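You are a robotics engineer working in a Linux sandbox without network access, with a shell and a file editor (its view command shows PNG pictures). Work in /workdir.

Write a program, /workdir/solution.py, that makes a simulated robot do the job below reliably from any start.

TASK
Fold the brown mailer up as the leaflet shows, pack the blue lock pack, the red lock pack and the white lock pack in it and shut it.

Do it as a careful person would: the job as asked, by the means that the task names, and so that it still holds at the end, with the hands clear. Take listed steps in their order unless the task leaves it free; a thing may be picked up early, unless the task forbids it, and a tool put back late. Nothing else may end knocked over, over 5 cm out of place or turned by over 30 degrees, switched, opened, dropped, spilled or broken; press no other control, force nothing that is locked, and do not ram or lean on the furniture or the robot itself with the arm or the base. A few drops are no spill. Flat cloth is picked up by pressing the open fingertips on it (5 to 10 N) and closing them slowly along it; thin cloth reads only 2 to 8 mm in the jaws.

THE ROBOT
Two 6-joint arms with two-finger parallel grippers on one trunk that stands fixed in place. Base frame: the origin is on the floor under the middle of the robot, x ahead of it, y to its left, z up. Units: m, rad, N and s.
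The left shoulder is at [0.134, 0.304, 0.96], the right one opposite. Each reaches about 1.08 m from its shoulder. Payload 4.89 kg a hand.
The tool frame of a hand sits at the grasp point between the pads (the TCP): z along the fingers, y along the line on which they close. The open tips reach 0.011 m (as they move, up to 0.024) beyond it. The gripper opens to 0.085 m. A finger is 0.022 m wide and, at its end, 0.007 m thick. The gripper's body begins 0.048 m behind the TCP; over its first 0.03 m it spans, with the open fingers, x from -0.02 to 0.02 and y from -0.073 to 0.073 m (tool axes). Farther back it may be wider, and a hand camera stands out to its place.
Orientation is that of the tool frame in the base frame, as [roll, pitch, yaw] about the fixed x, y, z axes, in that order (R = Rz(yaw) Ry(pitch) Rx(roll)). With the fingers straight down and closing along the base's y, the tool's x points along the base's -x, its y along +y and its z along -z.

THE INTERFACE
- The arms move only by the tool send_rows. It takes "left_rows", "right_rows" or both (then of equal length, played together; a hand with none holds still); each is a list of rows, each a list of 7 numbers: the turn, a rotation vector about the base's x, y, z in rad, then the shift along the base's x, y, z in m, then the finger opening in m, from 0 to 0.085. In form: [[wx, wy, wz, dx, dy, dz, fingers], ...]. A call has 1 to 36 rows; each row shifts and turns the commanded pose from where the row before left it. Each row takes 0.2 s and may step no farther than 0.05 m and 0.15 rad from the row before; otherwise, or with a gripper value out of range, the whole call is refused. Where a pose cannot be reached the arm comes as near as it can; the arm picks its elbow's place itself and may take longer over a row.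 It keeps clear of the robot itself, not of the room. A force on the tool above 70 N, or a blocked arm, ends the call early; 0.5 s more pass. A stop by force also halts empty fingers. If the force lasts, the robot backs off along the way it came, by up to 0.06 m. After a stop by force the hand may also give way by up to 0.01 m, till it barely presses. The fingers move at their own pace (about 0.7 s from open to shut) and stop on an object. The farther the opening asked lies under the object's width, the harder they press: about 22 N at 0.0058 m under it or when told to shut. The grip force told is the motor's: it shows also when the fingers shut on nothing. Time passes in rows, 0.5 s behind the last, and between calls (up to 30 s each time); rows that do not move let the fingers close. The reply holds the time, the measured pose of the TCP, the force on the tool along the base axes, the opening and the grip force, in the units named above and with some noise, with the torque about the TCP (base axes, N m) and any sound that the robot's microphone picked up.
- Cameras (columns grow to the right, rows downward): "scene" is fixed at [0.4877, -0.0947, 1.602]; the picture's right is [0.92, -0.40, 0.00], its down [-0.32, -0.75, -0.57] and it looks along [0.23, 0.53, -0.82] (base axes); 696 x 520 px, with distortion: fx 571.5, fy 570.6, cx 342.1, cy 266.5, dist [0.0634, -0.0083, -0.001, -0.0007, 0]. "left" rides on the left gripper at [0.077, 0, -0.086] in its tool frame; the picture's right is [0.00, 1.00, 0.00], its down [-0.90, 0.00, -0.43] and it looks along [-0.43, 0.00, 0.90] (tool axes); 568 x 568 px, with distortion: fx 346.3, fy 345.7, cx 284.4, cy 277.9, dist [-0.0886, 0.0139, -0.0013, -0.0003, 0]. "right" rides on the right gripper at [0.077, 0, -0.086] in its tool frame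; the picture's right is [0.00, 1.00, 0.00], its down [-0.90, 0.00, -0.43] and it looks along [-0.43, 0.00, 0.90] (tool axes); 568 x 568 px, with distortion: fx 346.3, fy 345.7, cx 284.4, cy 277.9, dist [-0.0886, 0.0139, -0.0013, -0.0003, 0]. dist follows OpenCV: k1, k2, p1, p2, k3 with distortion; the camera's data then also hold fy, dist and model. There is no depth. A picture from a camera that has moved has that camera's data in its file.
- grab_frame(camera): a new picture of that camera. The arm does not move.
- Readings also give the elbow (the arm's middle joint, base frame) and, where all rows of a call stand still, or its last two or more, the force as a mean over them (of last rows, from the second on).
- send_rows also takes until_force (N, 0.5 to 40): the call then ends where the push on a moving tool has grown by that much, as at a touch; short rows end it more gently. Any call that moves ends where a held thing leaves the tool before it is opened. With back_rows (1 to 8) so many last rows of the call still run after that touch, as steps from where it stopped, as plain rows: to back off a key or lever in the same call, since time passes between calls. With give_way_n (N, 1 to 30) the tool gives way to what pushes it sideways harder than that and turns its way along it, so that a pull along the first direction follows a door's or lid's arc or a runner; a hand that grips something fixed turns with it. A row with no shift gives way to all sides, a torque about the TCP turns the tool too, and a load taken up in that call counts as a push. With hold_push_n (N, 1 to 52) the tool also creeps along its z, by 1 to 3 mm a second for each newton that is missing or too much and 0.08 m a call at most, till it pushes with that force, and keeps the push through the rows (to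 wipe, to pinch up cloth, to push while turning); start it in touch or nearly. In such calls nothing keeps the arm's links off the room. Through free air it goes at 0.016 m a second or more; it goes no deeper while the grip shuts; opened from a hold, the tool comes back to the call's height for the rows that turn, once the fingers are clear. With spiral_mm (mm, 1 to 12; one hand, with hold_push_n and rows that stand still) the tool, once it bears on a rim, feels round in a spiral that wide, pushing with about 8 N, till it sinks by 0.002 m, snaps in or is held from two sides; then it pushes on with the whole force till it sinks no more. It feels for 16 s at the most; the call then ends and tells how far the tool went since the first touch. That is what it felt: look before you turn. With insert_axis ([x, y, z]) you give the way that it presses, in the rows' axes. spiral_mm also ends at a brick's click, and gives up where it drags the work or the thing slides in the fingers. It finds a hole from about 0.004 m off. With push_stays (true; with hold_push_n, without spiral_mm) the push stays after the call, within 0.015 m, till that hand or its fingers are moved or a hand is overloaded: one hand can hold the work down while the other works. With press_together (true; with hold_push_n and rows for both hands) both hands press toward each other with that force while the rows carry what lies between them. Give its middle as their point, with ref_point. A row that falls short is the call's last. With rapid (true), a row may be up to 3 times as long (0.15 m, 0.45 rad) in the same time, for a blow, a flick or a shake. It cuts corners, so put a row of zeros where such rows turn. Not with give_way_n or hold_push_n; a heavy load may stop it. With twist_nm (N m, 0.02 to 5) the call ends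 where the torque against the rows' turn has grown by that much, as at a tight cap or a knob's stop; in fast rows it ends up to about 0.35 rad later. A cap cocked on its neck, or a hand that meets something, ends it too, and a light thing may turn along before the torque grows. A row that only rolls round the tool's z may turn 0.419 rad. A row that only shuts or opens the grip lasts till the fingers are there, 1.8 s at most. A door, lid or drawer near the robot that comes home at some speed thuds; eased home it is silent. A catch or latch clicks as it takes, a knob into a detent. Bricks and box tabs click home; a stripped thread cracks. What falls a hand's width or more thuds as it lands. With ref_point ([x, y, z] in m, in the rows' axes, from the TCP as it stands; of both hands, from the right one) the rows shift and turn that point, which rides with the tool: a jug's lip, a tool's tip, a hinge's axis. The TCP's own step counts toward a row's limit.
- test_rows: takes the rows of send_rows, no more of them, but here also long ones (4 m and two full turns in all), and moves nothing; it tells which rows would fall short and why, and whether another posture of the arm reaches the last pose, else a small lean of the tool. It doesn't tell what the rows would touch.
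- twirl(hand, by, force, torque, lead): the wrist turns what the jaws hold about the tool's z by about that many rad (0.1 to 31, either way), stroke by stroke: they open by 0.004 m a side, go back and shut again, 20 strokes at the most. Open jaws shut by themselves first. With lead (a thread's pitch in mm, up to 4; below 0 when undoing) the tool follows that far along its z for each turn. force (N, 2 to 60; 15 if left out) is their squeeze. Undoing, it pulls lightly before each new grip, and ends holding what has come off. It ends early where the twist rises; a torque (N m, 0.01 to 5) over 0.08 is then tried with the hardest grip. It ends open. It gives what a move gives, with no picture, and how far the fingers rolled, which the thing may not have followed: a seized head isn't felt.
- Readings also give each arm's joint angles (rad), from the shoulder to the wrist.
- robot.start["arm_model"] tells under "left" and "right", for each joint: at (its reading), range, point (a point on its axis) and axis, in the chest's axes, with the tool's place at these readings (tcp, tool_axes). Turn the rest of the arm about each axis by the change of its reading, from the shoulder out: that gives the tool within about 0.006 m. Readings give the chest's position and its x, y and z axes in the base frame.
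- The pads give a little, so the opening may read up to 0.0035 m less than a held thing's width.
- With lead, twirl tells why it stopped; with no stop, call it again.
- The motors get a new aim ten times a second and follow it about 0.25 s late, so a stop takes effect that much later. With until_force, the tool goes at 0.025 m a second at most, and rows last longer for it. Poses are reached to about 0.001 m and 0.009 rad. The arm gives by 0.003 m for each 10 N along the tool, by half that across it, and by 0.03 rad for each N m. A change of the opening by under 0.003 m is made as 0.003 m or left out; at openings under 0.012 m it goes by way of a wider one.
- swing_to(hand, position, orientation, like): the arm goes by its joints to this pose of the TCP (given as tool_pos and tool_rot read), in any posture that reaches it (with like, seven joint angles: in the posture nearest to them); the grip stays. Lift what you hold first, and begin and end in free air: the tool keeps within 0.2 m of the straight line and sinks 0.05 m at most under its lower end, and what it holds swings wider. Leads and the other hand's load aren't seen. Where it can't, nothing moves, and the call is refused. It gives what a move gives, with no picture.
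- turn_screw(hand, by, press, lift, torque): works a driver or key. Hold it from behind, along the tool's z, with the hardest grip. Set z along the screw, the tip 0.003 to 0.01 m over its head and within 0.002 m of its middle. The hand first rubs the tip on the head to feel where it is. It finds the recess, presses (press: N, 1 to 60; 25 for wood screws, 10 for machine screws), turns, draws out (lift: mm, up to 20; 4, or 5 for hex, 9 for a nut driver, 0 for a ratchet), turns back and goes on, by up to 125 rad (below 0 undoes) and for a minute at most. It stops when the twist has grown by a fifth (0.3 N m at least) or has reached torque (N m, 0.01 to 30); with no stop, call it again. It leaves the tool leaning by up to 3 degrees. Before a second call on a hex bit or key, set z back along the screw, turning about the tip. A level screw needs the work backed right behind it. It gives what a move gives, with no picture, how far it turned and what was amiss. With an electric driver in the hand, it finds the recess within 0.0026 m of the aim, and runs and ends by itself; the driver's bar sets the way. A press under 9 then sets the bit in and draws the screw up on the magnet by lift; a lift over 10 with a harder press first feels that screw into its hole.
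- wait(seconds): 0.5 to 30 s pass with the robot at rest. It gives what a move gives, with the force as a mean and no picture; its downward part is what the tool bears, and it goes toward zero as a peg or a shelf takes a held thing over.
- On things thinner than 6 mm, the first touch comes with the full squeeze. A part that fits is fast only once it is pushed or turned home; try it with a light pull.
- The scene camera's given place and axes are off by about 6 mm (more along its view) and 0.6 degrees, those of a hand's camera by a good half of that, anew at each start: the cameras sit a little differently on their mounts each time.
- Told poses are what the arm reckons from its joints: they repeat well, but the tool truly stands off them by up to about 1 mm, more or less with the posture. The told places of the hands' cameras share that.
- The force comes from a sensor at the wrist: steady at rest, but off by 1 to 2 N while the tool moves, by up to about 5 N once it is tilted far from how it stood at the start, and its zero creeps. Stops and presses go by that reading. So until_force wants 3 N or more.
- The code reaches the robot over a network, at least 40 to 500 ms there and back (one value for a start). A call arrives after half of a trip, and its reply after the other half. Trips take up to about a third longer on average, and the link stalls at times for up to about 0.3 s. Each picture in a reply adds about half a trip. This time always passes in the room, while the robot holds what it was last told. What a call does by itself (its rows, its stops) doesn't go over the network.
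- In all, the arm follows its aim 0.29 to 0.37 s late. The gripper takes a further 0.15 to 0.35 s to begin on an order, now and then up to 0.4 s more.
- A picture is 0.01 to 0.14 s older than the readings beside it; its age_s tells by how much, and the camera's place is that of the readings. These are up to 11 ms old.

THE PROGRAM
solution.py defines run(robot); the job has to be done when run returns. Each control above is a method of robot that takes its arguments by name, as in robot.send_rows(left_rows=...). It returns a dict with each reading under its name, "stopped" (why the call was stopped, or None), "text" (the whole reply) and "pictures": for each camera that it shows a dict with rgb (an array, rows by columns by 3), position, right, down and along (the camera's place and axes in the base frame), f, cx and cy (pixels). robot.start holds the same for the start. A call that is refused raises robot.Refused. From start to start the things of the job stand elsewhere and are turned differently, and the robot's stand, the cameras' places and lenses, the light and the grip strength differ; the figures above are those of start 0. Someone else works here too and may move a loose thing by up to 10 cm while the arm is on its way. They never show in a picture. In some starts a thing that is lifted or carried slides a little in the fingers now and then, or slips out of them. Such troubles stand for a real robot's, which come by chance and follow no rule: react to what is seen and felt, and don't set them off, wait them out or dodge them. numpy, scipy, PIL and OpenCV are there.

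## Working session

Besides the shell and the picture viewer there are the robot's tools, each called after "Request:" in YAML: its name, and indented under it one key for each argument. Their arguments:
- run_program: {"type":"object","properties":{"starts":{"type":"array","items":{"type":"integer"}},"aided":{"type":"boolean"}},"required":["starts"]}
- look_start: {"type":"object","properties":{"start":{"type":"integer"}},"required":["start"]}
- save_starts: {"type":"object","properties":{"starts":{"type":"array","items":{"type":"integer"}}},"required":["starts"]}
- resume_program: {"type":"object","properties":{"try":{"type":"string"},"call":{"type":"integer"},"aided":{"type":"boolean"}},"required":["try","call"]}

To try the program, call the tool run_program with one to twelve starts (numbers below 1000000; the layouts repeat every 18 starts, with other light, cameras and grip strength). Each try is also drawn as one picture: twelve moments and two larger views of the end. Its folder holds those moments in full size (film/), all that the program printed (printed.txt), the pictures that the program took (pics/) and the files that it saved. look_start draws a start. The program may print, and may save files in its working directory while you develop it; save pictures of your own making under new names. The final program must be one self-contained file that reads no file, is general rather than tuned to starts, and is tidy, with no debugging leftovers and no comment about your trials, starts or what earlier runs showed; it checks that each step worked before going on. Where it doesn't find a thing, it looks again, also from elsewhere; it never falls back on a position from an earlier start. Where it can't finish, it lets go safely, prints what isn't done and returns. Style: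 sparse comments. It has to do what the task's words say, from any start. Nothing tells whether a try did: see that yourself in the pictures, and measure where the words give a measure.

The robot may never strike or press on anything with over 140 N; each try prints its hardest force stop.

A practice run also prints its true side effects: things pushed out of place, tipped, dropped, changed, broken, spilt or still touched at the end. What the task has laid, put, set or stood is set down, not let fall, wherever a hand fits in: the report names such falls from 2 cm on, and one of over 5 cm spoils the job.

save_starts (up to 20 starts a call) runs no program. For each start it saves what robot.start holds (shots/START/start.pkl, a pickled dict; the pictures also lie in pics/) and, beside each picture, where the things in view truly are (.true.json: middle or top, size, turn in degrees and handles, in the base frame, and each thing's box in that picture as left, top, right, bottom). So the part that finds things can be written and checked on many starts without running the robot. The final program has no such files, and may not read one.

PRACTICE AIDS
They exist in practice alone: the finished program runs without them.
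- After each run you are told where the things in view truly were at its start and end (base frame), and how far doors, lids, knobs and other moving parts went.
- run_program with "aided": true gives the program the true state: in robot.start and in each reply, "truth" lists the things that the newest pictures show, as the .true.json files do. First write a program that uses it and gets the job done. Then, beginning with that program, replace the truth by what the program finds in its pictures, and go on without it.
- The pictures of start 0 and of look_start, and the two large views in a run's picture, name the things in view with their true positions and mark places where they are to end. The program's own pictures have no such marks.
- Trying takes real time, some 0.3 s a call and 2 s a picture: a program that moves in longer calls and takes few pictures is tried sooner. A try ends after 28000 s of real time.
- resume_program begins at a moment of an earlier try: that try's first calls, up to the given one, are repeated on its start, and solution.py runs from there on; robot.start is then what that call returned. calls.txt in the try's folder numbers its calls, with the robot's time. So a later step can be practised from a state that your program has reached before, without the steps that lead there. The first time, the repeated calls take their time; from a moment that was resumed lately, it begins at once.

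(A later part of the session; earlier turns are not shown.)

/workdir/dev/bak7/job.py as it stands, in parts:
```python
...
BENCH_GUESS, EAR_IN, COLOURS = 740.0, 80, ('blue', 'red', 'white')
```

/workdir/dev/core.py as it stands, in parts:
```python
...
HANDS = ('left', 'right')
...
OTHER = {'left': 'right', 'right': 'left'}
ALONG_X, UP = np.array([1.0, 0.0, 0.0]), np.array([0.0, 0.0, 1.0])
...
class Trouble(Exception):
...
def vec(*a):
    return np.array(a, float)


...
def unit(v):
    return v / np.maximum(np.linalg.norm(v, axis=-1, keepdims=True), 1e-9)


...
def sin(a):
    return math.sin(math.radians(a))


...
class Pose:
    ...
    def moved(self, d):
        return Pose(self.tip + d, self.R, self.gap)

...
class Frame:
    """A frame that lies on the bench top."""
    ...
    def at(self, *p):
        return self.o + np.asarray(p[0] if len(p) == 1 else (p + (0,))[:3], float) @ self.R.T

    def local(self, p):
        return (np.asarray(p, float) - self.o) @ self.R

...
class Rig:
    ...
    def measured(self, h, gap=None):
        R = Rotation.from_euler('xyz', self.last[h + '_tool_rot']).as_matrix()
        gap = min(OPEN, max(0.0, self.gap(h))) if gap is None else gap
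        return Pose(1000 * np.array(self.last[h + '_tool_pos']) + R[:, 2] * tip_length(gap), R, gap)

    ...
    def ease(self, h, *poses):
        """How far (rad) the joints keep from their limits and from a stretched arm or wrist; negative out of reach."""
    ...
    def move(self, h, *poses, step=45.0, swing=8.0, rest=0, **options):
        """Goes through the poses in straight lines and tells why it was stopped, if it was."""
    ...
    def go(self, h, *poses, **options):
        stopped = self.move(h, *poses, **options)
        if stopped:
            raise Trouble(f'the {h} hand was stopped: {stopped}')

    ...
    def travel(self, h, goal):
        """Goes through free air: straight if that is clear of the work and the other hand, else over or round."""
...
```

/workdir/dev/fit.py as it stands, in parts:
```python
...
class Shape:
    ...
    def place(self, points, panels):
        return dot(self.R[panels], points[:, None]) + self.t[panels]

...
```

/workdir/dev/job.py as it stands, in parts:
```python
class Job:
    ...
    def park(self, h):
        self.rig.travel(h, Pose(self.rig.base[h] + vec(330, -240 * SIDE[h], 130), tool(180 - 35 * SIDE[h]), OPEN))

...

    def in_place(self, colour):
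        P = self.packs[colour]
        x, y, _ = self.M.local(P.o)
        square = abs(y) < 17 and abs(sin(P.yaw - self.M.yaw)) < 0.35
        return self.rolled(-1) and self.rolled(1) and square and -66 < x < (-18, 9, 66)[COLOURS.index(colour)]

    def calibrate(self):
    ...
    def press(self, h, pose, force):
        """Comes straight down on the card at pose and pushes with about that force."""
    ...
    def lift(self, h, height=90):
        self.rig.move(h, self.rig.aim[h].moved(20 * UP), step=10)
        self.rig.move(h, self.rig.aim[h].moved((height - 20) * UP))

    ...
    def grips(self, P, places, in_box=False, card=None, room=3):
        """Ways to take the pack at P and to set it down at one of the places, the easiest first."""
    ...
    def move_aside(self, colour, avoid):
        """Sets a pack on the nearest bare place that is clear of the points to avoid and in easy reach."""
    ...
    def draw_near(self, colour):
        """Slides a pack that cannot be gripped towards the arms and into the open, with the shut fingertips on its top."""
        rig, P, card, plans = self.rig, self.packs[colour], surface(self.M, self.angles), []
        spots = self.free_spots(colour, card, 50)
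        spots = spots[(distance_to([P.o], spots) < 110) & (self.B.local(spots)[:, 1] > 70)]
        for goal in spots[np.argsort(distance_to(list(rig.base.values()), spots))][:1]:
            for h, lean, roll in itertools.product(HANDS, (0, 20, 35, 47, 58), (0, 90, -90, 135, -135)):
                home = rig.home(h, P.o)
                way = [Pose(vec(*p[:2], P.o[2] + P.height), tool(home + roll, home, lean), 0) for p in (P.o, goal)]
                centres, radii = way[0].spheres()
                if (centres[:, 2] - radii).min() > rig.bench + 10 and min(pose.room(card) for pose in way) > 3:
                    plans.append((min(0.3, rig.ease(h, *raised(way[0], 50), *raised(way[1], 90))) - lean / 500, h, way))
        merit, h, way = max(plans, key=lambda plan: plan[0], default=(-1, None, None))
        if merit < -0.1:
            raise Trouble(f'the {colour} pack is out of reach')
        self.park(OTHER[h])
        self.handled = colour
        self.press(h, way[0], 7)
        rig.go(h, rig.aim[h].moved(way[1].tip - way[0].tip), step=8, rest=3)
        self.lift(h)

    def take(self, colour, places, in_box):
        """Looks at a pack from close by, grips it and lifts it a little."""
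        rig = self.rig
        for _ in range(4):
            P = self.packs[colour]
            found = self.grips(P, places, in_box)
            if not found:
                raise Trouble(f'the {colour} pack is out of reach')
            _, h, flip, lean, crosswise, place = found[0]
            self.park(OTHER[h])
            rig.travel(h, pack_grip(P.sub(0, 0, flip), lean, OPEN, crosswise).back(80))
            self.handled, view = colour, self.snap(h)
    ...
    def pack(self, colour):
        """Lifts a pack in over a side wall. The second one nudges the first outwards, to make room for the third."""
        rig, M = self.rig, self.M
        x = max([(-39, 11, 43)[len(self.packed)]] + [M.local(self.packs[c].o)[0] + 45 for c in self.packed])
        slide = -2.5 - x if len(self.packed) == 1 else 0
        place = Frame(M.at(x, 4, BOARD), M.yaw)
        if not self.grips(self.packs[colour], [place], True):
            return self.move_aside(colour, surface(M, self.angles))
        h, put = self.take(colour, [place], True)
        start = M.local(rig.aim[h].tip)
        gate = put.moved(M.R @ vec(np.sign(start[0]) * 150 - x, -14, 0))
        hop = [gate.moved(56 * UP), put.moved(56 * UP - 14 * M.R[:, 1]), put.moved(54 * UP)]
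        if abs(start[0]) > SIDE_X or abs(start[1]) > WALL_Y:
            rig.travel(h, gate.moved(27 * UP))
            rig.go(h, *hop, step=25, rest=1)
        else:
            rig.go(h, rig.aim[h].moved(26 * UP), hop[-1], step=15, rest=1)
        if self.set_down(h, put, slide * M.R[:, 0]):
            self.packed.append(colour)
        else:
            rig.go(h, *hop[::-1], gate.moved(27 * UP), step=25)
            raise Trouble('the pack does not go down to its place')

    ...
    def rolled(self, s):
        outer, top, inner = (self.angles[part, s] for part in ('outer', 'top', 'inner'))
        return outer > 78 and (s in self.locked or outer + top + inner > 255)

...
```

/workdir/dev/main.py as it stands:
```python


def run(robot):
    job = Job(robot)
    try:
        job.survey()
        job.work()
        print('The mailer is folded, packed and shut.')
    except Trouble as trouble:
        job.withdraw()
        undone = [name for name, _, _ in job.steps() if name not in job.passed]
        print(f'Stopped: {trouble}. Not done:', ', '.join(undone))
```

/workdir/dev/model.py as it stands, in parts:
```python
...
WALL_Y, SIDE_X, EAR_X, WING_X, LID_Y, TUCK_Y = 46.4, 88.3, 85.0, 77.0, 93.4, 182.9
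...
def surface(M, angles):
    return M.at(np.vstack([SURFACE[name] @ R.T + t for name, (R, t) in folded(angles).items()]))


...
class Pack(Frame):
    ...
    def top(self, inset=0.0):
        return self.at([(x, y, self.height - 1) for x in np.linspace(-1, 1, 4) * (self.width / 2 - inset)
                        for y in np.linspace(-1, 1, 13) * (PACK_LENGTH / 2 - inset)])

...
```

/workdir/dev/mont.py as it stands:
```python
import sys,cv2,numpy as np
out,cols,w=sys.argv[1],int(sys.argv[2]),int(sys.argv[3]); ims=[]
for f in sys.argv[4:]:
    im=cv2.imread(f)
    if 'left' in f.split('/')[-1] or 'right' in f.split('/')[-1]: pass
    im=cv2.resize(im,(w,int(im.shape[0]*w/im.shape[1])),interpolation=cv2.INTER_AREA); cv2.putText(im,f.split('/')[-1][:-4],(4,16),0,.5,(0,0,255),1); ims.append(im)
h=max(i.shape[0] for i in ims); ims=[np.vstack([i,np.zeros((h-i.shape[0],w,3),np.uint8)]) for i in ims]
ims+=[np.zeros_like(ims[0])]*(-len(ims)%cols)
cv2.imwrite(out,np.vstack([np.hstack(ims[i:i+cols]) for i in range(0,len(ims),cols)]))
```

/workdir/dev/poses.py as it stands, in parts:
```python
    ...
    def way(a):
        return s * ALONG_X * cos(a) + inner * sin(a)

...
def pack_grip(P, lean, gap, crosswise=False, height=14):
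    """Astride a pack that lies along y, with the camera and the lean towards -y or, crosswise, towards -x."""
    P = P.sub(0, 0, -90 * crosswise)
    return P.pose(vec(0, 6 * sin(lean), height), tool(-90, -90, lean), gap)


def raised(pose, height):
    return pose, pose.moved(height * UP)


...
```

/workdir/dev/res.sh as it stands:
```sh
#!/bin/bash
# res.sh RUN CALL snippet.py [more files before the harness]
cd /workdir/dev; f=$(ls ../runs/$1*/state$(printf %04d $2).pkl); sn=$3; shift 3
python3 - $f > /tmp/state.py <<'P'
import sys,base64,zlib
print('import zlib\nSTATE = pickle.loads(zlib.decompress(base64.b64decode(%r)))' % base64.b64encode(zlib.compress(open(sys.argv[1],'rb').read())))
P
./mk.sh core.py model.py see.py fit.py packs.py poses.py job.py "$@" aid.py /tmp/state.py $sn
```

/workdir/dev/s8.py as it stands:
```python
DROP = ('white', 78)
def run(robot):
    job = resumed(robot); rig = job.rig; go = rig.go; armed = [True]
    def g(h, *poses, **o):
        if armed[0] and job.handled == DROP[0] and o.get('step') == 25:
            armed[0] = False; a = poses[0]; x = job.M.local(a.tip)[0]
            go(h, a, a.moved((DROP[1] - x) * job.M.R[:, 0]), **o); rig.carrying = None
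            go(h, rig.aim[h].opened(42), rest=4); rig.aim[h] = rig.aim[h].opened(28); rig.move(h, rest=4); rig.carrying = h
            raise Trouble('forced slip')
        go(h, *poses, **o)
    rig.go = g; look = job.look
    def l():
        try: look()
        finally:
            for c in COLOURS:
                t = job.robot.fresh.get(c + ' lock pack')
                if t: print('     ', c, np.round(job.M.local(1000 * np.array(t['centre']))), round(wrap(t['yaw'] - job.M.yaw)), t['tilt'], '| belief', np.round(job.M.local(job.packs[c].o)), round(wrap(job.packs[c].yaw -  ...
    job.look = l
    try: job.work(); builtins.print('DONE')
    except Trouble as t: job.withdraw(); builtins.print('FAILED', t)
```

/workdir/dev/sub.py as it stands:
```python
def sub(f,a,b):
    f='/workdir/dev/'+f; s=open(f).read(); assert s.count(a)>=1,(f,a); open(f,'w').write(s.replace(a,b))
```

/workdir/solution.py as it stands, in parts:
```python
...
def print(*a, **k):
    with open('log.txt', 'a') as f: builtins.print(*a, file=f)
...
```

```bash
cd /workdir/dev && cp job.py bak7/job_pre_nudge.py && python3 - <<'E'
from sub import sub
sub('job.py', '''    def in_place(self, colour):
        P = self.packs[colour]
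        x, y, _ = self.M.local(P.o)
        square = abs(y) < 17 and abs(sin(P.yaw - self.M.yaw)) < 0.35
        return self.rolled(-1) and self.rolled(1) and square and -66 < x < (-18, 9, 66)[COLOURS.index(colour)]
''', '''    def in_tray(self, P):
        x, y, _ = self.M.local(P.o)
        return self.rolled(-1) and self.rolled(1) and abs(x) < SIDE_X and abs(y) < WALL_Y

    def in_place(self, colour):
        """Whether a pack lies square in the tray and leaves room for the next pack, the wings and the tuck flap."""
        P = self.packs[colour]
        x, y, _ = self.M.local(P.o)
        clear = abs(x) + P.width / 2 < 75 and y > -5 and x < (-18, 9, SIDE_X)[COLOURS.index(colour)]
        return self.in_tray(P) and clear and abs(sin(P.yaw - self.M.yaw)) < 0.35
''')
sub('job.py', '''        """Slides a pack that cannot be gripped towards the arms and into the open, with the shut fingertips on its top."""
''', '''        """Slides a pack that cannot be gripped towards the arms and into the open."""
''')
sub('job.py', '''            raise Trouble(f'the {colour} pack is out of reach')
        self.park(OTHER[h])
        self.handled = colour
        self.press(h, way[0], 7)
        rig.go(h, rig.aim[h].moved(way[1].tip - way[0].tip), step=8, rest=3)
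        self.lift(h)
''', '''            raise Trouble(f'the {colour} pack is out of reach')
        self.slide(colour, h, way[0], way[1].tip - way[0].tip)

    def nudge(self, colour, goal):
        """Slides a pack that has landed in the tray with no room for the fingers beside it."""
        P = self.packs[colour]
        pose = pack_grip(Frame(P.o + 4 * unit(self.M.o - P.o), self.M.yaw), 12, 0, height=P.height)
        h = max(HANDS, key=lambda h: self.rig.ease(h, *raised(pose, 75)))
        self.slide(colour, h, pose, (goal - P.o) * vec(1, 1, 0))

    def slide(self, colour, h, pose, shift):
        """Moves a pack with the shut fingertips on its top."""
        self.park(OTHER[h])
        self.handled = colour
        self.press(h, pose, 7)
        self.rig.go(h, self.rig.aim[h].moved(shift), step=8, rest=3)
        self.lift(h)
''')
sub('job.py', '''        if not self.grips(self.packs[colour], [place], True):
            return self.move_aside(colour, surface(M, self.angles))
''', '''        if not self.grips(self.packs[colour], [place], True):
            if self.in_tray(self.packs[colour]):
                return self.nudge(colour, place.at(slide, 0))
            return self.move_aside(colour, surface(M, self.angles))
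''')
E
./res.sh 051_start97 403 s8.py; echo ok
```

```text
ok
```

Request:
resume_program:
  try: "051_start97"
  call: 403
  aided: true

```text
start 97: the program ran to its end; ended at 1197 s after 72 calls; force stops 0; side effects: none; picture: runs/054_start97/film.png
truly, at the start (base frame, m): brown mailer middle [0.708, 0.392, 0.741], turned -118.0 degrees; blue lock pack middle [0.904, 0.606, 0.751], turned -155.0 degrees; brown mailer inside top [0.711, 0.39, 0.743], turned -118.0 degrees; red lock pack middle [0.809, 0.154, 0.751], turned 105.0 degrees; white lock pack middle [0.793, 0.064, 0.751], turned -61.0 degrees; black rotor middle [0.667, -0.035, 0.749], turned -78.0 degrees; white baffle ring middle [0.677, -0.17, 0.746], turned -90.0 degrees; round metal liner middle [0.797, -0.045, 0.748], turned -90.0 degrees; brown mailer front wall middle [0.647, 0.426, 0.741], turned to 0.0 degrees (shut 90.0, open 0.0); brown mailer right front ear middle [0.598, 0.333, 0.741], turned to -0.0 degrees (shut 90.0, open 0.0); clear drum middle [0.827, -0.19, 0.78], turned -90.0 degrees; brown mailer left front ear middle [0.698, 0.517, 0.741], turned to -0.0 degrees (shut 90.0, open 0.0); brown mailer right inner wall middle [0.629, 0.247, 0.741], turned to 0.0 degrees (shut 90.0, open 0.0); brown mailer right wall top middle [0.642, 0.27, 0.741], turned to 0.0 degrees (shut 90.0, open 0.0); brown mailer right outer wall middle [0.654, 0.294, 0.741], turned to -0.0 degrees (shut 90.0, open 0.0); brown mailer right back ear middle [0.718, 0.268, 0.741], turned to 0.0 degrees (shut 90.0, open 0.0)
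truly, at the end (base frame, m): brown mailer middle [0.634, 0.352, 0.741], turned -92.0 degrees; brown mailer inside top [0.638, 0.352, 0.743], turned -92.0 degrees; brown mailer right wall top middle [0.631, 0.267, 0.788], turned to 94.0 degrees (shut 90.0, open 0.0); brown mailer left wall top middle [0.637, 0.438, 0.788], turned to 94.5 degrees (shut 90.0, open 0.0); brown mailer lid middle [0.634, 0.352, 0.786], turned to 91.5 degrees (shut 90.0, open 0.0); brown mailer right lid wing middle [0.632, 0.278, 0.77], turned to 97.1 degrees (shut 90.0, open 0.0); brown mailer left lid wing middle [0.637, 0.428, 0.77], turned to 94.8 degrees (shut 90.0, open 0.0); brown mailer right inner wall middle [0.631, 0.271, 0.765], turned to 85.1 degrees (shut 90.0, open 0.0); brown mailer right outer wall middle [0.631, 0.264, 0.765], turned to 89.4 degrees (shut 90.0, open 0.0); brown mailer left inner wall middle [0.637, 0.434, 0.765], turned to 84.6 degrees (shut 90.0, open 0.0); brown mailer left outer wall middle [0.637, 0.441, 0.765], turned to 89.4 degrees (shut 90.0, open 0.0); brown mailer left front ear middle [0.61, 0.439, 0.764], turned to 89.3 degrees (shut 90.0, open 0.0); brown mailer right front ear middle [0.604, 0.268, 0.764], turned to 89.3 degrees (shut 90.0, open 0.0); brown mailer front wall middle [0.587, 0.354, 0.765], turned to 89.3 degrees (shut 90.0, open 0.0); brown mailer tuck flap middle [0.59, 0.354, 0.764], turned to 87.9 degrees (shut 90.0, open 0.0); brown mailer back wall middle [0.68, 0.351, 0.765], turned to 91.1 degrees (shut 90.0, open 0.0)
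truly, parts that move: brown mailer front wall turns from 90 (shut) to 0 (open) degrees: 0 at the start, 0 to 89.5 on the way, 89.3 at the end; brown mailer right front ear turns from 90 (shut) to 0 (open) degrees: -0 at the start, -0 to 90 on the way, 89.3 at the end; brown mailer left front ear turns from 90 (shut) to 0 (open) degrees: -0 at the start, -0 to 89.4 on the way, 89.3 at the end; brown mailer right inner wall turns from 90 (shut) to 0 (open) degrees: 0 at the start, 0 to 85.1 on the way, 85.1 at the end; brown mailer right wall top turns from 90 (shut) to 0 (open) degrees: 0 at the start, 0 to 94 on the way, 94 at the end; brown mailer right outer wall turns from 90 (shut) to 0 (open) degrees: -0 at the start, -0 to 90.5 on the way, 89.4 at the end; brown mailer right back ear turns from 90 (shut) to 0 (open) degrees: 0 at the start, 0 to 0 on the way, 0 at the end; brown mailer tuck flap turns from 90 (shut) to 0 (open) degrees: 50.8 at the start, 50.8 to 112.8 on the way, 87.9 at the end
DONE
```

```bash
cd /workdir/runs/054_start97 && cat log.txt; cd ../../dev; sed -i "s/DROP = ('white', 78)/DROP = ('white', 55)/" s8.py; sed -i "s/DROP = ('white', 55)/DROP = ('red', 70)/" s8.py; ./res.sh 051_start97 386 s8.py
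```

```text
pack the white lock pack: forced slip
[423 t=1082 r20] pack white: B[40. 60.] -2 off(0,0,-0) q[0.86]  ERR Li=85+19 b[-51.   5.] r[-4.  6.]
      blue [-51.   7.  14.] -6 0 | belief [-51.   5.   3.] 174 34.0
      red [-3.  7. 14.] -180 0 | belief [-4.  6.  3.] 177 34.0
      white [38. -8. 14.] 0 180 | belief [ 38. -10.   3.] 179 34.0
[441 t=1119 r21] pack white: B[40. 60.] -2 off(0,-0,0) q[0.86]  ERR Li=85+19 b[-51.   5.] r[-1.  6.] w[42.  3.]
      blue [-52.   7.  14.] -6 0 | belief [-51.   5.   3.] 174 34.0
      red [-4.  8. 14.] -180 0 | belief [-1.  6.  3.] -179 34.0
      white [43.  5. 14.] 0 180 | belief [42.  3.  3.] -180 34.0
[475 t=1197 r22] shut: B[40. 61.] -2 off(-0,1,0) q[0.81] li=91 tu=89 true li=92
      blue [-51.   6.  14.] -6 0 | belief [-51.   5.   3.] 174 34.0
      red [-3.  8. 14.] -180 0 | belief [-1.  6.  3.] -179 34.0
      white [43.  6. 14.] 0 180 | belief [43.  2.  3.] -180 34.0
```

Request:
resume_program:
  try: "051_start97"
  call: 386
  aided: true

```text
start 97: the program ran to its end; ended at 1154 s after 64 calls; force stops 0; side effects: none; picture: runs/055_start97/film.png
truly, at the start (base frame, m): brown mailer middle [0.708, 0.392, 0.741], turned -118.0 degrees; blue lock pack middle [0.904, 0.606, 0.751], turned -155.0 degrees; brown mailer inside top [0.711, 0.39, 0.743], turned -118.0 degrees; red lock pack middle [0.809, 0.154, 0.751], turned 105.0 degrees; white lock pack middle [0.793, 0.064, 0.751], turned -61.0 degrees; black rotor middle [0.667, -0.035, 0.749], turned -78.0 degrees; white baffle ring middle [0.677, -0.17, 0.746], turned -90.0 degrees; round metal liner middle [0.797, -0.045, 0.748], turned -90.0 degrees; brown mailer front wall middle [0.647, 0.426, 0.741], turned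 to 0.0 degrees (shut 90.0, open 0.0); brown mailer right front ear middle [0.598, 0.333, 0.741], turned to -0.0 degrees (shut 90.0, open 0.0); clear drum middle [0.827, -0.19, 0.78], turned -90.0 degrees; brown mailer left front ear middle [0.698, 0.517, 0.741], turned to -0.0 degrees (shut 90.0, open 0.0); brown mailer right inner wall middle [0.629, 0.247, 0.741], turned to 0.0 degrees (shut 90.0, open 0.0); brown mailer right wall top middle [0.642, 0.27, 0.741], turned to 0.0 degrees (shut 90.0, open 0.0); brown mailer right outer wall middle [0.654, 0.294, 0.741], turned to -0.0 degrees (shut 90.0, open 0.0); brown mailer right back ear middle [0.718, 0.268, 0.741], turned to 0.0 degrees (shut 90.0, open 0.0)
truly, at the end (base frame, m): brown mailer middle [0.633, 0.352, 0.741], turned -92.0 degrees; blue lock pack middle [0.639, 0.39, 0.754], turned -92.0 degrees; brown mailer inside top [0.637, 0.352, 0.743], turned -92.0 degrees; red lock pack middle [0.622, 0.29, 0.76], turned 159.0 degrees; white lock pack middle [0.793, 0.064, 0.751], turned -61.0 degrees; brown mailer tuck flap middle [0.705, 0.349, 0.889], turned to 50.8 degrees (shut 90.0, open 0.0); brown mailer right lid wing middle [0.68, 0.275, 0.837], turned to 97.1 degrees (shut 90.0, open 0.0); brown mailer lid middle [0.697, 0.35, 0.83], turned to -22.1 degrees (shut 90.0, open 0.0); brown mailer right wall top middle [0.63, 0.267, 0.788], turned to 94.0 degrees (shut 90.0, open 0.0); brown mailer left lid wing middle [0.686, 0.426, 0.837], turned to 94.9 degrees (shut 90.0, open 0.0); brown mailer right inner wall middle [0.63, 0.271, 0.765], turned to 85.1 degrees (shut 90.0, open 0.0); brown mailer right outer wall middle [0.63, 0.264, 0.765], turned to 89.4 degrees (shut 90.0, open 0.0);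 brown mailer back wall middle [0.68, 0.35, 0.765], turned to 89.4 degrees (shut 90.0, open 0.0); brown mailer front wall middle [0.586, 0.354, 0.765], turned to 89.5 degrees (shut 90.0, open 0.0); brown mailer left wall top middle [0.636, 0.437, 0.788], turned to 94.6 degrees (shut 90.0, open 0.0); brown mailer left inner wall middle [0.636, 0.434, 0.765], turned to 84.5 degrees (shut 90.0, open 0.0)
truly, parts that move: brown mailer front wall turns from 90 (shut) to 0 (open) degrees: 0 at the start, 0 to 157.8 on the way, 89.5 at the end; brown mailer right front ear turns from 90 (shut) to 0 (open) degrees: -0 at the start, -69.6 to 159.4 on the way, 89.3 at the end; brown mailer left front ear turns from 90 (shut) to 0 (open) degrees: -0 at the start, -69.6 to 158.2 on the way, 89.3 at the end; brown mailer right inner wall turns from 90 (shut) to 0 (open) degrees: 0 at the start, 0 to 103.8 on the way, 85.1 at the end; brown mailer right wall top turns from 90 (shut) to 0 (open) degrees: 0 at the start, 0 to 94.1 on the way, 94 at the end; brown mailer right outer wall turns from 90 (shut) to 0 (open) degrees: -0 at the start, -0 to 90.8 on the way, 89.4 at the end; brown mailer right back ear turns from 90 (shut) to 0 (open) degrees: 0 at the start, -61 to 155.9 on the way, 89.3 at the end; brown mailer right lid wing turns from 90 (shut) to 0 (open) degrees: 0 at the start, 0 to 164.7 on the way, 97.1 at the end
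FAILED could not pack the red lock pack
```

```bash
cd /workdir/runs/055_start97 && cat log.txt; ls pics | tail -8; cd ../../dev; python3 mont.py m0.png 2 568 $(ls ../runs/055_start97/pics/*.png | tail -2)
```

```text
pack the red lock pack: forced slip
   [406] red PACK ERR [-3.  7.] 34.0 90
[406 t=1032 r20] pack red: B[40. 60.] -2 off(0,0,0) q[0.87]  b[-38.   4.]
      blue [-39.   5.  14.] 0 0 | belief [-38.   4.   3.] -180 34.0
      red [62. -8. 20.] -110 90 | belief [69. -8.  3.] -176 34.0
      white [281. 172.  11.] 31 0 | belief [280. 169.   0.] -143 34.0
   [408] row 4 (left hand): touch; the commanded pose now l
pack the red lock pack: the left hand was stopped: stopped in row 4 (left hand): the force on the tool changed by as much as was asked; the commanded pose now lies on the row's line, as far along as the tool got
   [417] red PACK ERR [-3.  5.] 34.0 90
[417 t=1062 r22] pack red: B[40. 60.] -2 off(-0,-0,0) q[0.88]  b[-38.   4.]
      blue [-38.   5.  14.] 0 0 | belief [-38.   4.   3.] -180 34.0
      red [62. -8. 20.] -110 90 | belief [68. -7.  3.] -178 34.0
      white [281. 172.  11.] 31 0 | belief [280. 169.   0.] -143 34.0
   [419] row 4 (left hand): touch; the commanded pose now l
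pack the red lock pack: the left hand was stopped: stopped in row 4 (left hand): the force on the tool changed by as much as was asked; the commanded pose now lies on the row's line, as far along as the tool got
   [428] red PACK ERR [-3.  4.] 34.0 90
[428 t=1092 r24] pack red: B[40. 60.] -2 off(0,0,-0) q[0.88]  b[-38.   4.]
      blue [-38.   5.  14.] 0 0 | belief [-38.   4.   3.] -180 34.0
      red [62. -8. 20.] -110 90 | belief [67. -7.  3.] -178 34.0
      white [281. 172.  11.] 31 0 | belief [280. 169.   0.] -143 34.0
   [430] row 4 (left hand): touch; the commanded pose now l
pack the red lock pack: the left hand was stopped: stopped in row 4 (left hand): the force on the tool changed by as much as was asked; the commanded pose now lies on the row's line, as far along as the tool got
   [439] red PACK ERR [-3.  4.] 34.0 90
[439 t=1123 r26] pack red: B[40. 60.] -2 off(0,0,0) q[0.87]  b[-38.   4.]
      blue [-38.   5.  14.] 0 0 | belief [-38.   4.   3.] -180 34.0
      red [62. -8. 20.] -109 90 | belief [67. -7.  3.] -178 34.0
      white [281. 172.  11.] 31 0 | belief [280. 169.   0.] -143 34.0
   [441] row 4 (left hand): touch; the commanded pose now l
pack the red lock pack: the left hand was stopped: stopped in row 4 (left hand): the force on the tool changed by as much as was asked; the commanded pose now lies on the row's line, as far along as the tool got
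   [450] red PACK ERR [-3.  4.] 34.0 90
[450 t=1154 r28] pack red: B[40. 60.] -2 off(-0,-0,-0) q[0.87]  b[-38.   4.]
      blue [-38.   5.  14.] 0 0 | belief [-38.   4.   3.] 179 34.0
      red [62. -8. 20.] -109 90 | belief [67. -6.  3.] -178 34.0
      white [281. 172.  11.] 31 0 | belief [280. 169.   0.] -143 34.0
494_left.json
494_left.png
501_left.json
501_left.png
502_right.json
502_right.png
505_left.json
505_left.png
```

View /workdir/dev/m0.png

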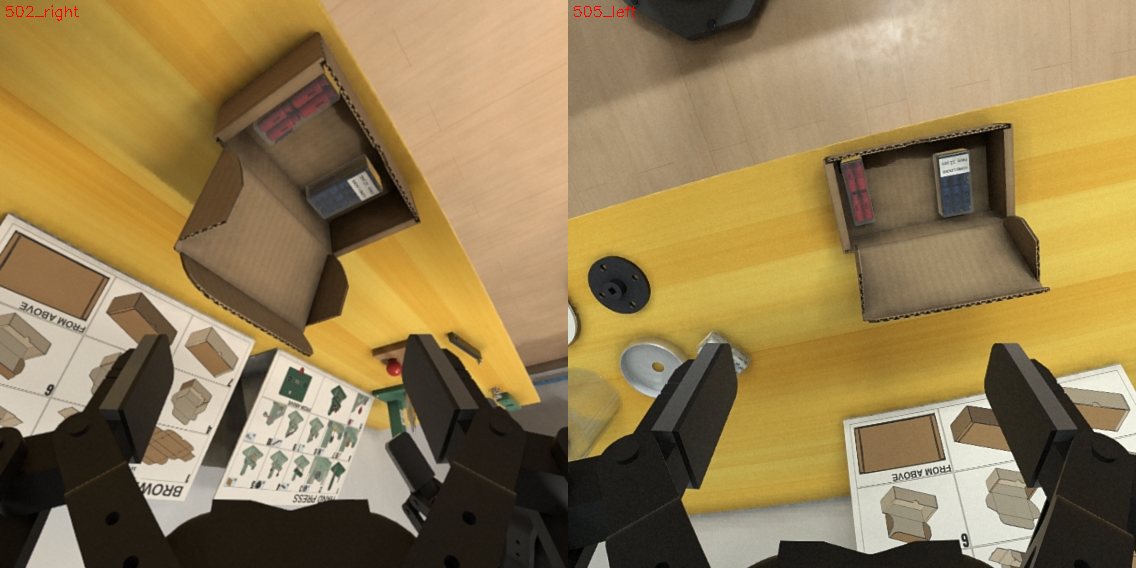

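```bash
cd /workdir/dev && python3 - <<'E'
from sub import sub
sub('job.py', '''        """Slides a pack that has landed in the tray with no room for the fingers beside it."""
        P = self.packs[colour]
        pose = pack_grip(Frame(P.o + 4 * unit(self.M.o - P.o), self.M.yaw), 12, 0, height=P.height)
        h = max(HANDS, key=lambda h: self.rig.ease(h, *raised(pose, 75)))
        self.slide(colour, h, pose, (goal - P.o) * vec(1, 1, 0))

    def slide(self, colour, h, pose, shift):
        """Moves a pack with the shut fingertips on its top."""
        self.park(OTHER[h])
        self.handled = colour
''', '''        """Slides a pack that has landed in the tray with no room for the fingers beside it; its top is found by touch."""
        rig, P = self.rig, self.packs[colour]
        low = pack_grip(Frame(P.o + 4 * unit(self.M.o - P.o), self.M.yaw), 12, 0, height=18)
        h = max(HANDS, key=lambda h: rig.ease(h, *raised(low, 90)))
        self.park(OTHER[h])
        self.handled = colour
        rig.travel(h, low.moved(60 * UP))
        if not rig.move(h, low, step=6, until_force=4):
            raise Trouble(f'the {colour} pack is not under the fingers')
        self.slide(colour, h, rig.measured(h, 0).moved(-2 * UP), (goal - P.o) * vec(1, 1, 0))

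    def slide(self, colour, h, pose, shift):
        """Moves a pack with the shut fingertips on its top."""
        self.park(OTHER[h])
        self.handled = colour
''')
E
./res.sh 051_start97 386 s8.py
```

```text
(no output)
```

Request:
resume_program:
  try: "051_start97"
  call: 386
  aided: true

```text
start 97: the program ran to its end; ended at 1198 s after 92 calls; force stops 0; side effects: none; picture: runs/056_start97/film.png
truly, at the start (base frame, m): brown mailer middle [0.708, 0.392, 0.741], turned -118.0 degrees; blue lock pack middle [0.904, 0.606, 0.751], turned -155.0 degrees; brown mailer inside top [0.711, 0.39, 0.743], turned -118.0 degrees; red lock pack middle [0.809, 0.154, 0.751], turned 105.0 degrees; white lock pack middle [0.793, 0.064, 0.751], turned -61.0 degrees; black rotor middle [0.667, -0.035, 0.749], turned -78.0 degrees; white baffle ring middle [0.677, -0.17, 0.746], turned -90.0 degrees; round metal liner middle [0.797, -0.045, 0.748], turned -90.0 degrees; brown mailer front wall middle [0.647, 0.426, 0.741], turned to 0.0 degrees (shut 90.0, open 0.0); brown mailer right front ear middle [0.598, 0.333, 0.741], turned to -0.0 degrees (shut 90.0, open 0.0); clear drum middle [0.827, -0.19, 0.78], turned -90.0 degrees; brown mailer left front ear middle [0.698, 0.517, 0.741], turned to -0.0 degrees (shut 90.0, open 0.0); brown mailer right inner wall middle [0.629, 0.247, 0.741], turned to 0.0 degrees (shut 90.0, open 0.0); brown mailer right wall top middle [0.642, 0.27, 0.741], turned to 0.0 degrees (shut 90.0, open 0.0); brown mailer right outer wall middle [0.654, 0.294, 0.741], turned to -0.0 degrees (shut 90.0, open 0.0); brown mailer right back ear middle [0.718, 0.268, 0.741], turned to 0.0 degrees (shut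 90.0, open 0.0)
truly, at the end (base frame, m): brown mailer middle [0.634, 0.353, 0.741], turned -92.0 degrees; brown mailer right wall top middle [0.63, 0.267, 0.788], turned to 94.0 degrees (shut 90.0, open 0.0); brown mailer left wall top middle [0.637, 0.438, 0.788], turned to 94.4 degrees (shut 90.0, open 0.0); brown mailer lid middle [0.634, 0.353, 0.786], turned to 91.5 degrees (shut 90.0, open 0.0); brown mailer right lid wing middle [0.632, 0.278, 0.77], turned to 97.1 degrees (shut 90.0, open 0.0); brown mailer left lid wing middle [0.637, 0.428, 0.77], turned to 94.8 degrees (shut 90.0, open 0.0); brown mailer right inner wall middle [0.631, 0.271, 0.765], turned to 85.2 degrees (shut 90.0, open 0.0); brown mailer right outer wall middle [0.63, 0.264, 0.765], turned to 89.4 degrees (shut 90.0, open 0.0); brown mailer left inner wall middle [0.637, 0.434, 0.765], turned to 84.7 degrees (shut 90.0, open 0.0); brown mailer right front ear middle [0.603, 0.269, 0.764], turned to 89.5 degrees (shut 90.0, open 0.0); brown mailer left outer wall middle [0.637, 0.441, 0.765], turned to 89.4 degrees (shut 90.0, open 0.0); brown mailer left front ear middle [0.61, 0.439, 0.764], turned to 89.3 degrees (shut 90.0, open 0.0); brown mailer front wall middle [0.587, 0.354, 0.765], turned to 89.3 degrees (shut 90.0, open 0.0); brown mailer tuck flap middle [0.59, 0.354, 0.764], turned to 87.9 degrees (shut 90.0, open 0.0); brown mailer back wall middle [0.68, 0.351, 0.765], turned to 91.2 degrees (shut 90.0, open 0.0); black rotor middle [0.667, -0.035, 0.749], turned -78.0 degrees
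truly, parts that move: brown mailer front wall turns from 90 (shut) to 0 (open) degrees: 0 at the start, 0 to 89.5 on the way, 89.3 at the end; brown mailer right front ear turns from 90 (shut) to 0 (open) degrees: -0 at the start, -0 to 90 on the way, 89.5 at the end; brown mailer left front ear turns from 90 (shut) to 0 (open) degrees: -0 at the start, -0 to 89.4 on the way, 89.3 at the end; brown mailer right inner wall turns from 90 (shut) to 0 (open) degrees: 0 at the start, 0 to 85.2 on the way, 85.2 at the end; brown mailer right wall top turns from 90 (shut) to 0 (open) degrees: 0 at the start, 0 to 94 on the way, 94 at the end; brown mailer right outer wall turns from 90 (shut) to 0 (open) degrees: -0 at the start, -0 to 90.5 on the way, 89.4 at the end; brown mailer right back ear turns from 90 (shut) to 0 (open) degrees: 0 at the start, 0 to 89.3 on the way, 89.3 at the end; brown mailer tuck flap turns from 90 (shut) to 0 (open) degrees: 50.8 at the start, 50.8 to 112.5 on the way, 87.9 at the end
DONE
```

```bash
cd /workdir/runs/056_start97 && cat log.txt
```

```text
pack the red lock pack: forced slip
   [406] red PACK ERR [-3.  5.] 34.0 90
[406 t=1032 r20] pack red: B[40. 60.] -2 off(-0,0,0) q[0.87]  b[-38.   4.]
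      blue [-38.   5.  14.] 0 0 | belief [-38.   4.   3.] 179 34.0
      red [61. -9. 20.] -109 90 | belief [67. -7.  3.] -178 34.0
      white [281. 172.  11.] 31 0 | belief [280. 169.   0.] -143 34.0
   [408] row 10 (left hand): touch; the commanded pose now 
   [428] red PACK ERR [-1. -3.] 34.0 90
[428 t=1079 r22] pack red: B[40. 60.] -2 off(0,-0,0) q[0.9]  b[-39.   4.] r[-11.   3.]
      blue [-39.   5.  14.] 0 0 | belief [-39.   4.   3.] -180 34.0
      red [-8.  3. 20.] -67 90 | belief [-11.   3.   3.] 172 34.0
      white [281. 172.  11.] 31 0 | belief [280. 169.   0.] -143 34.0
   [437] row 9 (left hand): touch; the commanded pose now l
[444 t=1119 r23] pack white: B[40. 60.] -2 off(0,-0,0) q[0.9]  b[-39.   4.] r[-9.  1.] w[43.  3.]
      blue [-40.   5.  14.] 0 0 | belief [-39.   4.   3.] 179 34.0
      red [-9.  3. 20.] -89 90 | belief [-9.  1.  3.] -179 22.0
      white [43.  5. 14.] -180 0 | belief [43.  3.  3.] -180 34.0
[478 t=1197 r24] shut: B[39. 60.] -2 off(-1,0,-0) q[0.82] li=91 tu=89 true li=92
      blue [-39.   5.  14.] 0 0 | belief [-38.   4.   3.] 179 34.0
      red [-8.  3. 20.] -84 90 | belief [-8.  0.  3.] -179 22.0
      white [43.  5. 14.] -180 0 | belief [44.  3.  3.] -180 34.0
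```

```bash
cd /workdir/dev && ./mk.sh core.py model.py see.py fit.py packs.py poses.py job.py main.py && awk 'length>130{print FILENAME":"FNR": "length}' ../solution.py; wc ../solution.py; python3 - <<'E'
import ast,re
src=open('/workdir/solution.py').read(); t=ast.parse(src)
names=[]
for n in ast.walk(t):
    if isinstance(n,(ast.FunctionDef,ast.ClassDef)): names.append(n.name)
    if isinstance(n,(ast.Import,ast.ImportFrom)): names+= [a.asname or a.name for a in n.names]
for n in t.body:
    if isinstance(n,ast.Assign):
        for x in ast.walk(n.targets[0]):
            if isinstance(x,ast.Name): names.append(x.id)
print([n for n in names if len(re.findall(r'\b'+re.escape(n)+r'\b',src))<2])
for f in ast.walk(t):
    if isinstance(f,ast.FunctionDef):
        st={x.id for x in ast.walk(f) if isinstance(x,ast.Name) and isinstance(x.ctx,ast.Store)}|{a.arg for a in f.args.args}
        ld={x.id for x in ast.walk(f) if isinstance(x,ast.Name) and isinstance(x.ctx,ast.Load)}
        u=st-ld-{'_','self'}
        if u: print(f.name,u)
E
cat model.py see.py
```

```text
 1810 11811 89550 ../solution.py
['run']
settle {'mount'}


BOARD = 3.0
WALL_Y, SIDE_X, EAR_X, WING_X, LID_Y, TUCK_Y = 46.4, 88.3, 85.0, 77.0, 93.4, 182.9


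def blank_panels():
    """The flat blank: for each panel its parent, a point of its crease, the way it leaves the crease, its outline."""
    def both_halves(half):
        return half + [(-x, y) for x, y in half[::-1]]

    corner = [(52.5 + 20 * cos(a), 203 + 20 * sin(a)) for a in (0, 30, 60, 90)]
    notch = [(10, -92.5), (7, -85.4), (1, -82.5)]
    panels = {
        'base': (None, (0, 0), (0, 0), both_halves([(SIDE_X, -WALL_Y), (SIDE_X, WALL_Y)])),
        'front': ('base', (0, -WALL_Y), (0, -1), both_halves([(EAR_X, -WALL_Y), (EAR_X, -92.5)] + notch)),
        'back': ('base', (0, WALL_Y), (0, 1), both_halves([(EAR_X, WALL_Y), (EAR_X, LID_Y)])),
        'lid': ('back', (0, LID_Y), (0, 1), both_halves([(WING_X, LID_Y), (WING_X, TUCK_Y)])),
        'tuck': ('lid', (0, TUCK_Y), (0, 1), both_halves([(72.5, TUCK_Y)] + corner)),
    }
    ear = [(EAR_X, 48.5), (123.5, 48.5), (126.5, 51.5), (126.5, 76), (103, 91), (EAR_X, 91)]
    wing = [(WING_X, 96), (89, 100), (100, 110), (108, 122), (114.5, 136), (114.5, 163), (WING_X, 176)]
    for s in (-1, 1):
        for name, parent, x, outline in (
                ('front ear', 'front', EAR_X, [(a, -b) for a, b in ear]),
                ('back ear', 'back', EAR_X, ear),
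                ('wing', 'lid', WING_X, wing),
                ('outer', 'base', SIDE_X, [(SIDE_X, -48), (135.4, -48), (135.4, 48), (SIDE_X, 48)]),
                ('top', ('outer', s), 135.4, [(135.4, -44), (142, -44), (142, 44), (135.4, 44)]),
                ('inner', ('top', s), 142, [(142, -44), (186, -41), (186, 41), (142, 44)])):
            panels[name, s] = (parent, (s * x, 0), (s, 0), [(s * a, b) for a, b in outline])
    return panels


PANELS = blank_panels()


def folded(angles):
    """For each panel the turn and shift that take it from the flat blank to where these crease angles put it."""
    placed = {}
    for name, (parent, crease, out, _) in PANELS.items():
        if parent is None:
            placed[name] = np.eye(3), np.zeros(3)
            continue
        R, t = placed[parent]
        S, c = turn((out[1], -out[0], 0), angles.get(name, 0.0)), vec(*crease, 0.9)
        placed[name] = R @ S, t + R @ (c - S @ c)
    return placed


def panel_points(outline, spacing=12):
    poly = np.array(outline, np.float32)
    xs, ys = (np.linspace(a, b, 2 + int((b - a) / spacing)) for a, b in zip(poly.min(0), poly.max(0)))
    inside = [(x, y) for x in xs for y in ys if cv2.pointPolygonTest(poly, (float(x), float(y)), True) > -0.5]
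    return np.array([(x, y, BOARD / 2) for x, y in inside + outline])


SURFACE = {name: panel_points(panel[3]) for name, panel in PANELS.items()}


def surface(M, angles):
    return M.at(np.vstack([SURFACE[name] @ R.T + t for name, (R, t) in folded(angles).items()]))


OPEN_TRAY = {**dict.fromkeys(PANELS, 90.0), 'lid': -24.0, 'tuck': 55.0}
PACK_LENGTH, PACK_WIDTH, PACK_HEIGHT = 66.0, 34.0, 22.0


class Pack(Frame):
    """A pack that lies along y, flat or on its side."""

    def __init__(self, origin, yaw, width=PACK_WIDTH):
        super().__init__(origin, yaw)
        self.width, self.height = width, PACK_WIDTH + PACK_HEIGHT - width

    def top(self, inset=0.0):
        return self.at([(x, y, self.height - 1) for x in np.linspace(-1, 1, 4) * (self.width / 2 - inset)
                        for y in np.linspace(-1, 1, 13) * (PACK_LENGTH / 2 - inset)])

    def shifted(self, x, y, yaw):
        return Pack(self.at(x, y), self.yaw + yaw, self.width)


class View:
    """One picture with its camera."""

    def __init__(self, picture, camera, mount, screens):
        self.picture, self.camera, self.mount, self.tinted = picture, camera, mount, None
        self.told = np.array([picture[k] for k in ('right', 'down', 'along')], float)
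        self.eye = 1000 * np.array(picture['position'])
        centres, radii = screens
        apart = np.linalg.norm(centres - self.eye, axis=1) > radii + 5
        self.screens = centres[apart] - self.eye, radii[apart]
        self.rgb = np.asarray(picture['rgb'], np.float32)
        self.logs = np.log(cv2.GaussianBlur(self.rgb, (0, 0), 0.8) + 8)
        red, yellow = self.logs[..., 0] - self.logs[..., 1], self.logs[..., 1] - self.logs[..., 2]
        bare = (yellow > 0.52) & (yellow - 1.5 * red > 0.28) & (self.logs[..., 1] > 3.8)
        card = (yellow > 0.12) & (np.abs(red - 0.18) < 0.23) & (self.logs[..., 1] > 3.6) & ~bare
        self.bare, self.card = np.float32(bare), np.float32(card)
        channels = np.dstack([self.logs.mean(2), 3 * yellow, 3 * red])
        channels[..., 1:] = cv2.GaussianBlur(channels[..., 1:], (0, 0), 0.8)
        dx, dy = (cv2.Sobel(channels, -1, *order, scale=1 / 8) for order in ((1, 0), (0, 1)))
        self.tensor = cv2.GaussianBlur(np.dstack([dot(dx, dx), dot(dx, dy), dot(dy, dy)]), (0, 0), 0.8)
        self.busy = 0.02 + 0.6 * cv2.GaussianBlur(np.sqrt(self.tensor[..., 0] + self.tensor[..., 2]), (0, 0), 7)
        self.free = np.zeros(bare.shape, np.uint8)
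        self.free[4:-4, 4:-4] = 1
        for centre, radius in zip(*self.screens):
            ring = unit(np.cross(centre, [self.told[0] * cos(a) + self.told[1] * sin(a) for a in range(0, 360, 30)]))
            if centre @ self.told[2] > 10:
                outline = self.project(self.eye + centre + 1.05 * radius * ring)
                cv2.fillConvexPoly(self.free, cv2.convexHull(outline.astype(np.int32)), 0)

    def project(self, points, mount=None):
        mount = self.mount if mount is None else mount
        p = (points - self.eye) @ self.told.T
        p = p + np.cross(np.radians(mount[3:]), p) + mount[:3]
        z = np.maximum(p[..., 2], 1.0)
        x, y = np.clip(p[..., 0] / z, -1.3, 1.3), np.clip(p[..., 1] / z, -1.3, 1.3)
        k1, k2, p1, p2, k3 = self.picture['dist']
        r2 = x * x + y * y
        k = 1 + r2 * (k1 + r2 * (k2 + r2 * k3))
        return np.stack([self.picture['f'] * (x * k + 2 * p1 * x * y + p2 * (r2 + 2 * x * x)) + self.picture['cx'],
                         self.picture['fy'] * (y * k + p1 * (r2 + 2 * y * y) + 2 * p2 * x * y) + self.picture['cy']], -1)

    def clear(self, uv):
        """Which pixels lie in the picture and show no part of the robot."""
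        at = np.clip(uv, 0, np.array(self.free.shape[::-1]) - 1).astype(int)
        return self.free[at[..., 1], at[..., 0]] > 0

    def contrast(self, uv, way, steps, raw=False):
        """How strongly the picture changes along a way, at steps from each pixel; unless raw, against its surroundings."""
        xx, xy, yy = np.moveaxis(self.sample(self.tensor, uv[:, None] + steps[:, None] * way[:, None]), -1, 0)
        x, y = way[:, :1], way[:, 1:]
        strength = np.sqrt(np.maximum(xx * x * x + 2 * xy * x * y + yy * y * y, 1e-6))
        return strength if raw else strength / self.sample(self.busy, uv[:, None])

    def bare_at(self, points, margin=0):
        """For each of the points that are in sight, whether bare bench shows there and for so many pixels round it."""
        uv = self.project(points)
        bare = cv2.erode(self.bare, np.ones((2 * margin + 1,) * 2)) if margin else self.bare
        return (self.sample(bare, uv[None])[0] > 0.9)[self.clear(uv)]

    def tints(self):
        self.tinted = self.tinted or pack_tints(self)
        return self.tinted

    def sample(self, image, uv):
        uv = uv.astype(np.float32)
        return cv2.remap(image, uv[..., 0], uv[..., 1], cv2.INTER_LINEAR, borderMode=cv2.BORDER_REPLICATE)


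class Chart:
    """A square of the bench plane seen from above: where it is bare bench and where card."""

    def __init__(self, views, frame, half, cell):
        self.frame, self.cell = frame, cell
        self.n = int(half / cell)
        x, y = np.meshgrid(*[cell * np.arange(-self.n, self.n + 1.0)] * 2)
        self.points = frame.at(np.stack([x, y, 0 * x], -1))
        self.layers = []
        for view in views:
            uv = view.project(self.points)
            seen = view.clear(uv)
            self.layers.append((view, seen, *(seen & (view.sample(kind, uv) > 0.5) for kind in (view.bare, view.card))))

    def bare(self):
        """Cells that most of the views over them show as bare bench."""
        return 2 * sum(layer[2].astype(int) for layer in self.layers) > sum(layer[1].astype(int) for layer in self.layers)

    def seen(self):
        return np.any([layer[1] for layer in self.layers], 0)


def correlate(image, kernel):
    return cv2.matchTemplate(np.float32(image), np.float32(kernel), cv2.TM_CCORR)


def spot_mailer(views, middle, half, angles, yaws):
    """The pose near the middle at which the mailer's outline best parts card from bare bench, and how well."""
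    cell, n = 4.0, 75
    chart, best = Chart(views, Frame(middle, 0), half + n * cell, cell), (-1.0, None)
    shapes = [np.array([(x, y, BOARD) for x, y in PANELS[name][3]]) @ R.T + t for name, (R, t) in folded(angles).items()]
    for yaw in yaws:
        total = 0
        for view, _, bare, card in chart.layers:
            shadow = np.zeros((2 * n + 1, 2 * n + 1), np.uint8)
            for shape in shapes:
                p = Frame(middle, yaw).at(shape)
                p = view.eye + (p - view.eye) * ((view.eye[2] - middle[2]) / np.maximum(view.eye[2] - p[:, 2:], 50))
                cv2.fillPoly(shadow, [np.round((p - middle)[:, :2] / cell + n).astype(np.int32)], 1)
            ring = cv2.dilate(shadow, np.ones((9, 9))) - shadow
            rim = shadow - cv2.erode(shadow, np.ones((9, 9)))
            inside = (shadow / shadow.sum() + rim / rim.sum()) / 2
            total = total + correlate(bare, ring / ring.sum() - 1.5 * inside) + 0.6 * correlate(card, inside)
        _, score, _, at = cv2.minMaxLoc(total / (1.6 * len(views)))
        if score > best[0]:
            best = score, Frame(middle + cell * vec(at[0] + n - chart.n, at[1] + n - chart.n, 0), yaw)
    return best


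def bench_edge(views, near):
    """The frame on the bench's front edge, abreast of a point, with y into the bench."""
    chart = Chart(views, Frame(near, 0), 480, 2.0)
    bare = cv2.morphologyEx(chart.bare().astype(np.uint8), cv2.MORPH_OPEN, np.ones((3, 3)))
    inner = cv2.erode(chart.seen().astype(np.uint8), np.ones((7, 7))) > 0
    border = chart.points[(bare > cv2.erode(bare, np.ones((3, 3)))) & inner] - near
    solid = chart.points[cv2.erode(bare, np.ones((5, 5))) > 0][::20] - near
    if len(border) < 100 or len(solid) < 50:
        return None
    best = 0, 0.0, 0.0
    for a in bearing(near) + np.arange(-88, 88, 0.5):
        depth, front = border @ heading(a), np.percentile(solid @ heading(a), 0.5)
        for offset in front - np.arange(0, 16, 2):
            best = max(best, (np.count_nonzero(np.abs(depth - offset) < 2.5), a, offset))
    count, a, offset = best
    if count < 70:
        return None
    edge = Frame(near + offset * heading(a), a - 90)
    for width in (4, 2.5, 2.5):
        p = edge.local(border + near)
        p = p[np.abs(p[:, 1]) < width]
        slope, shift = np.polyfit(p[:, 0], p[:, 1], 1)
        edge = edge.sub(0, shift, math.degrees(slope))
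    return edge.sub(0, -1)
```

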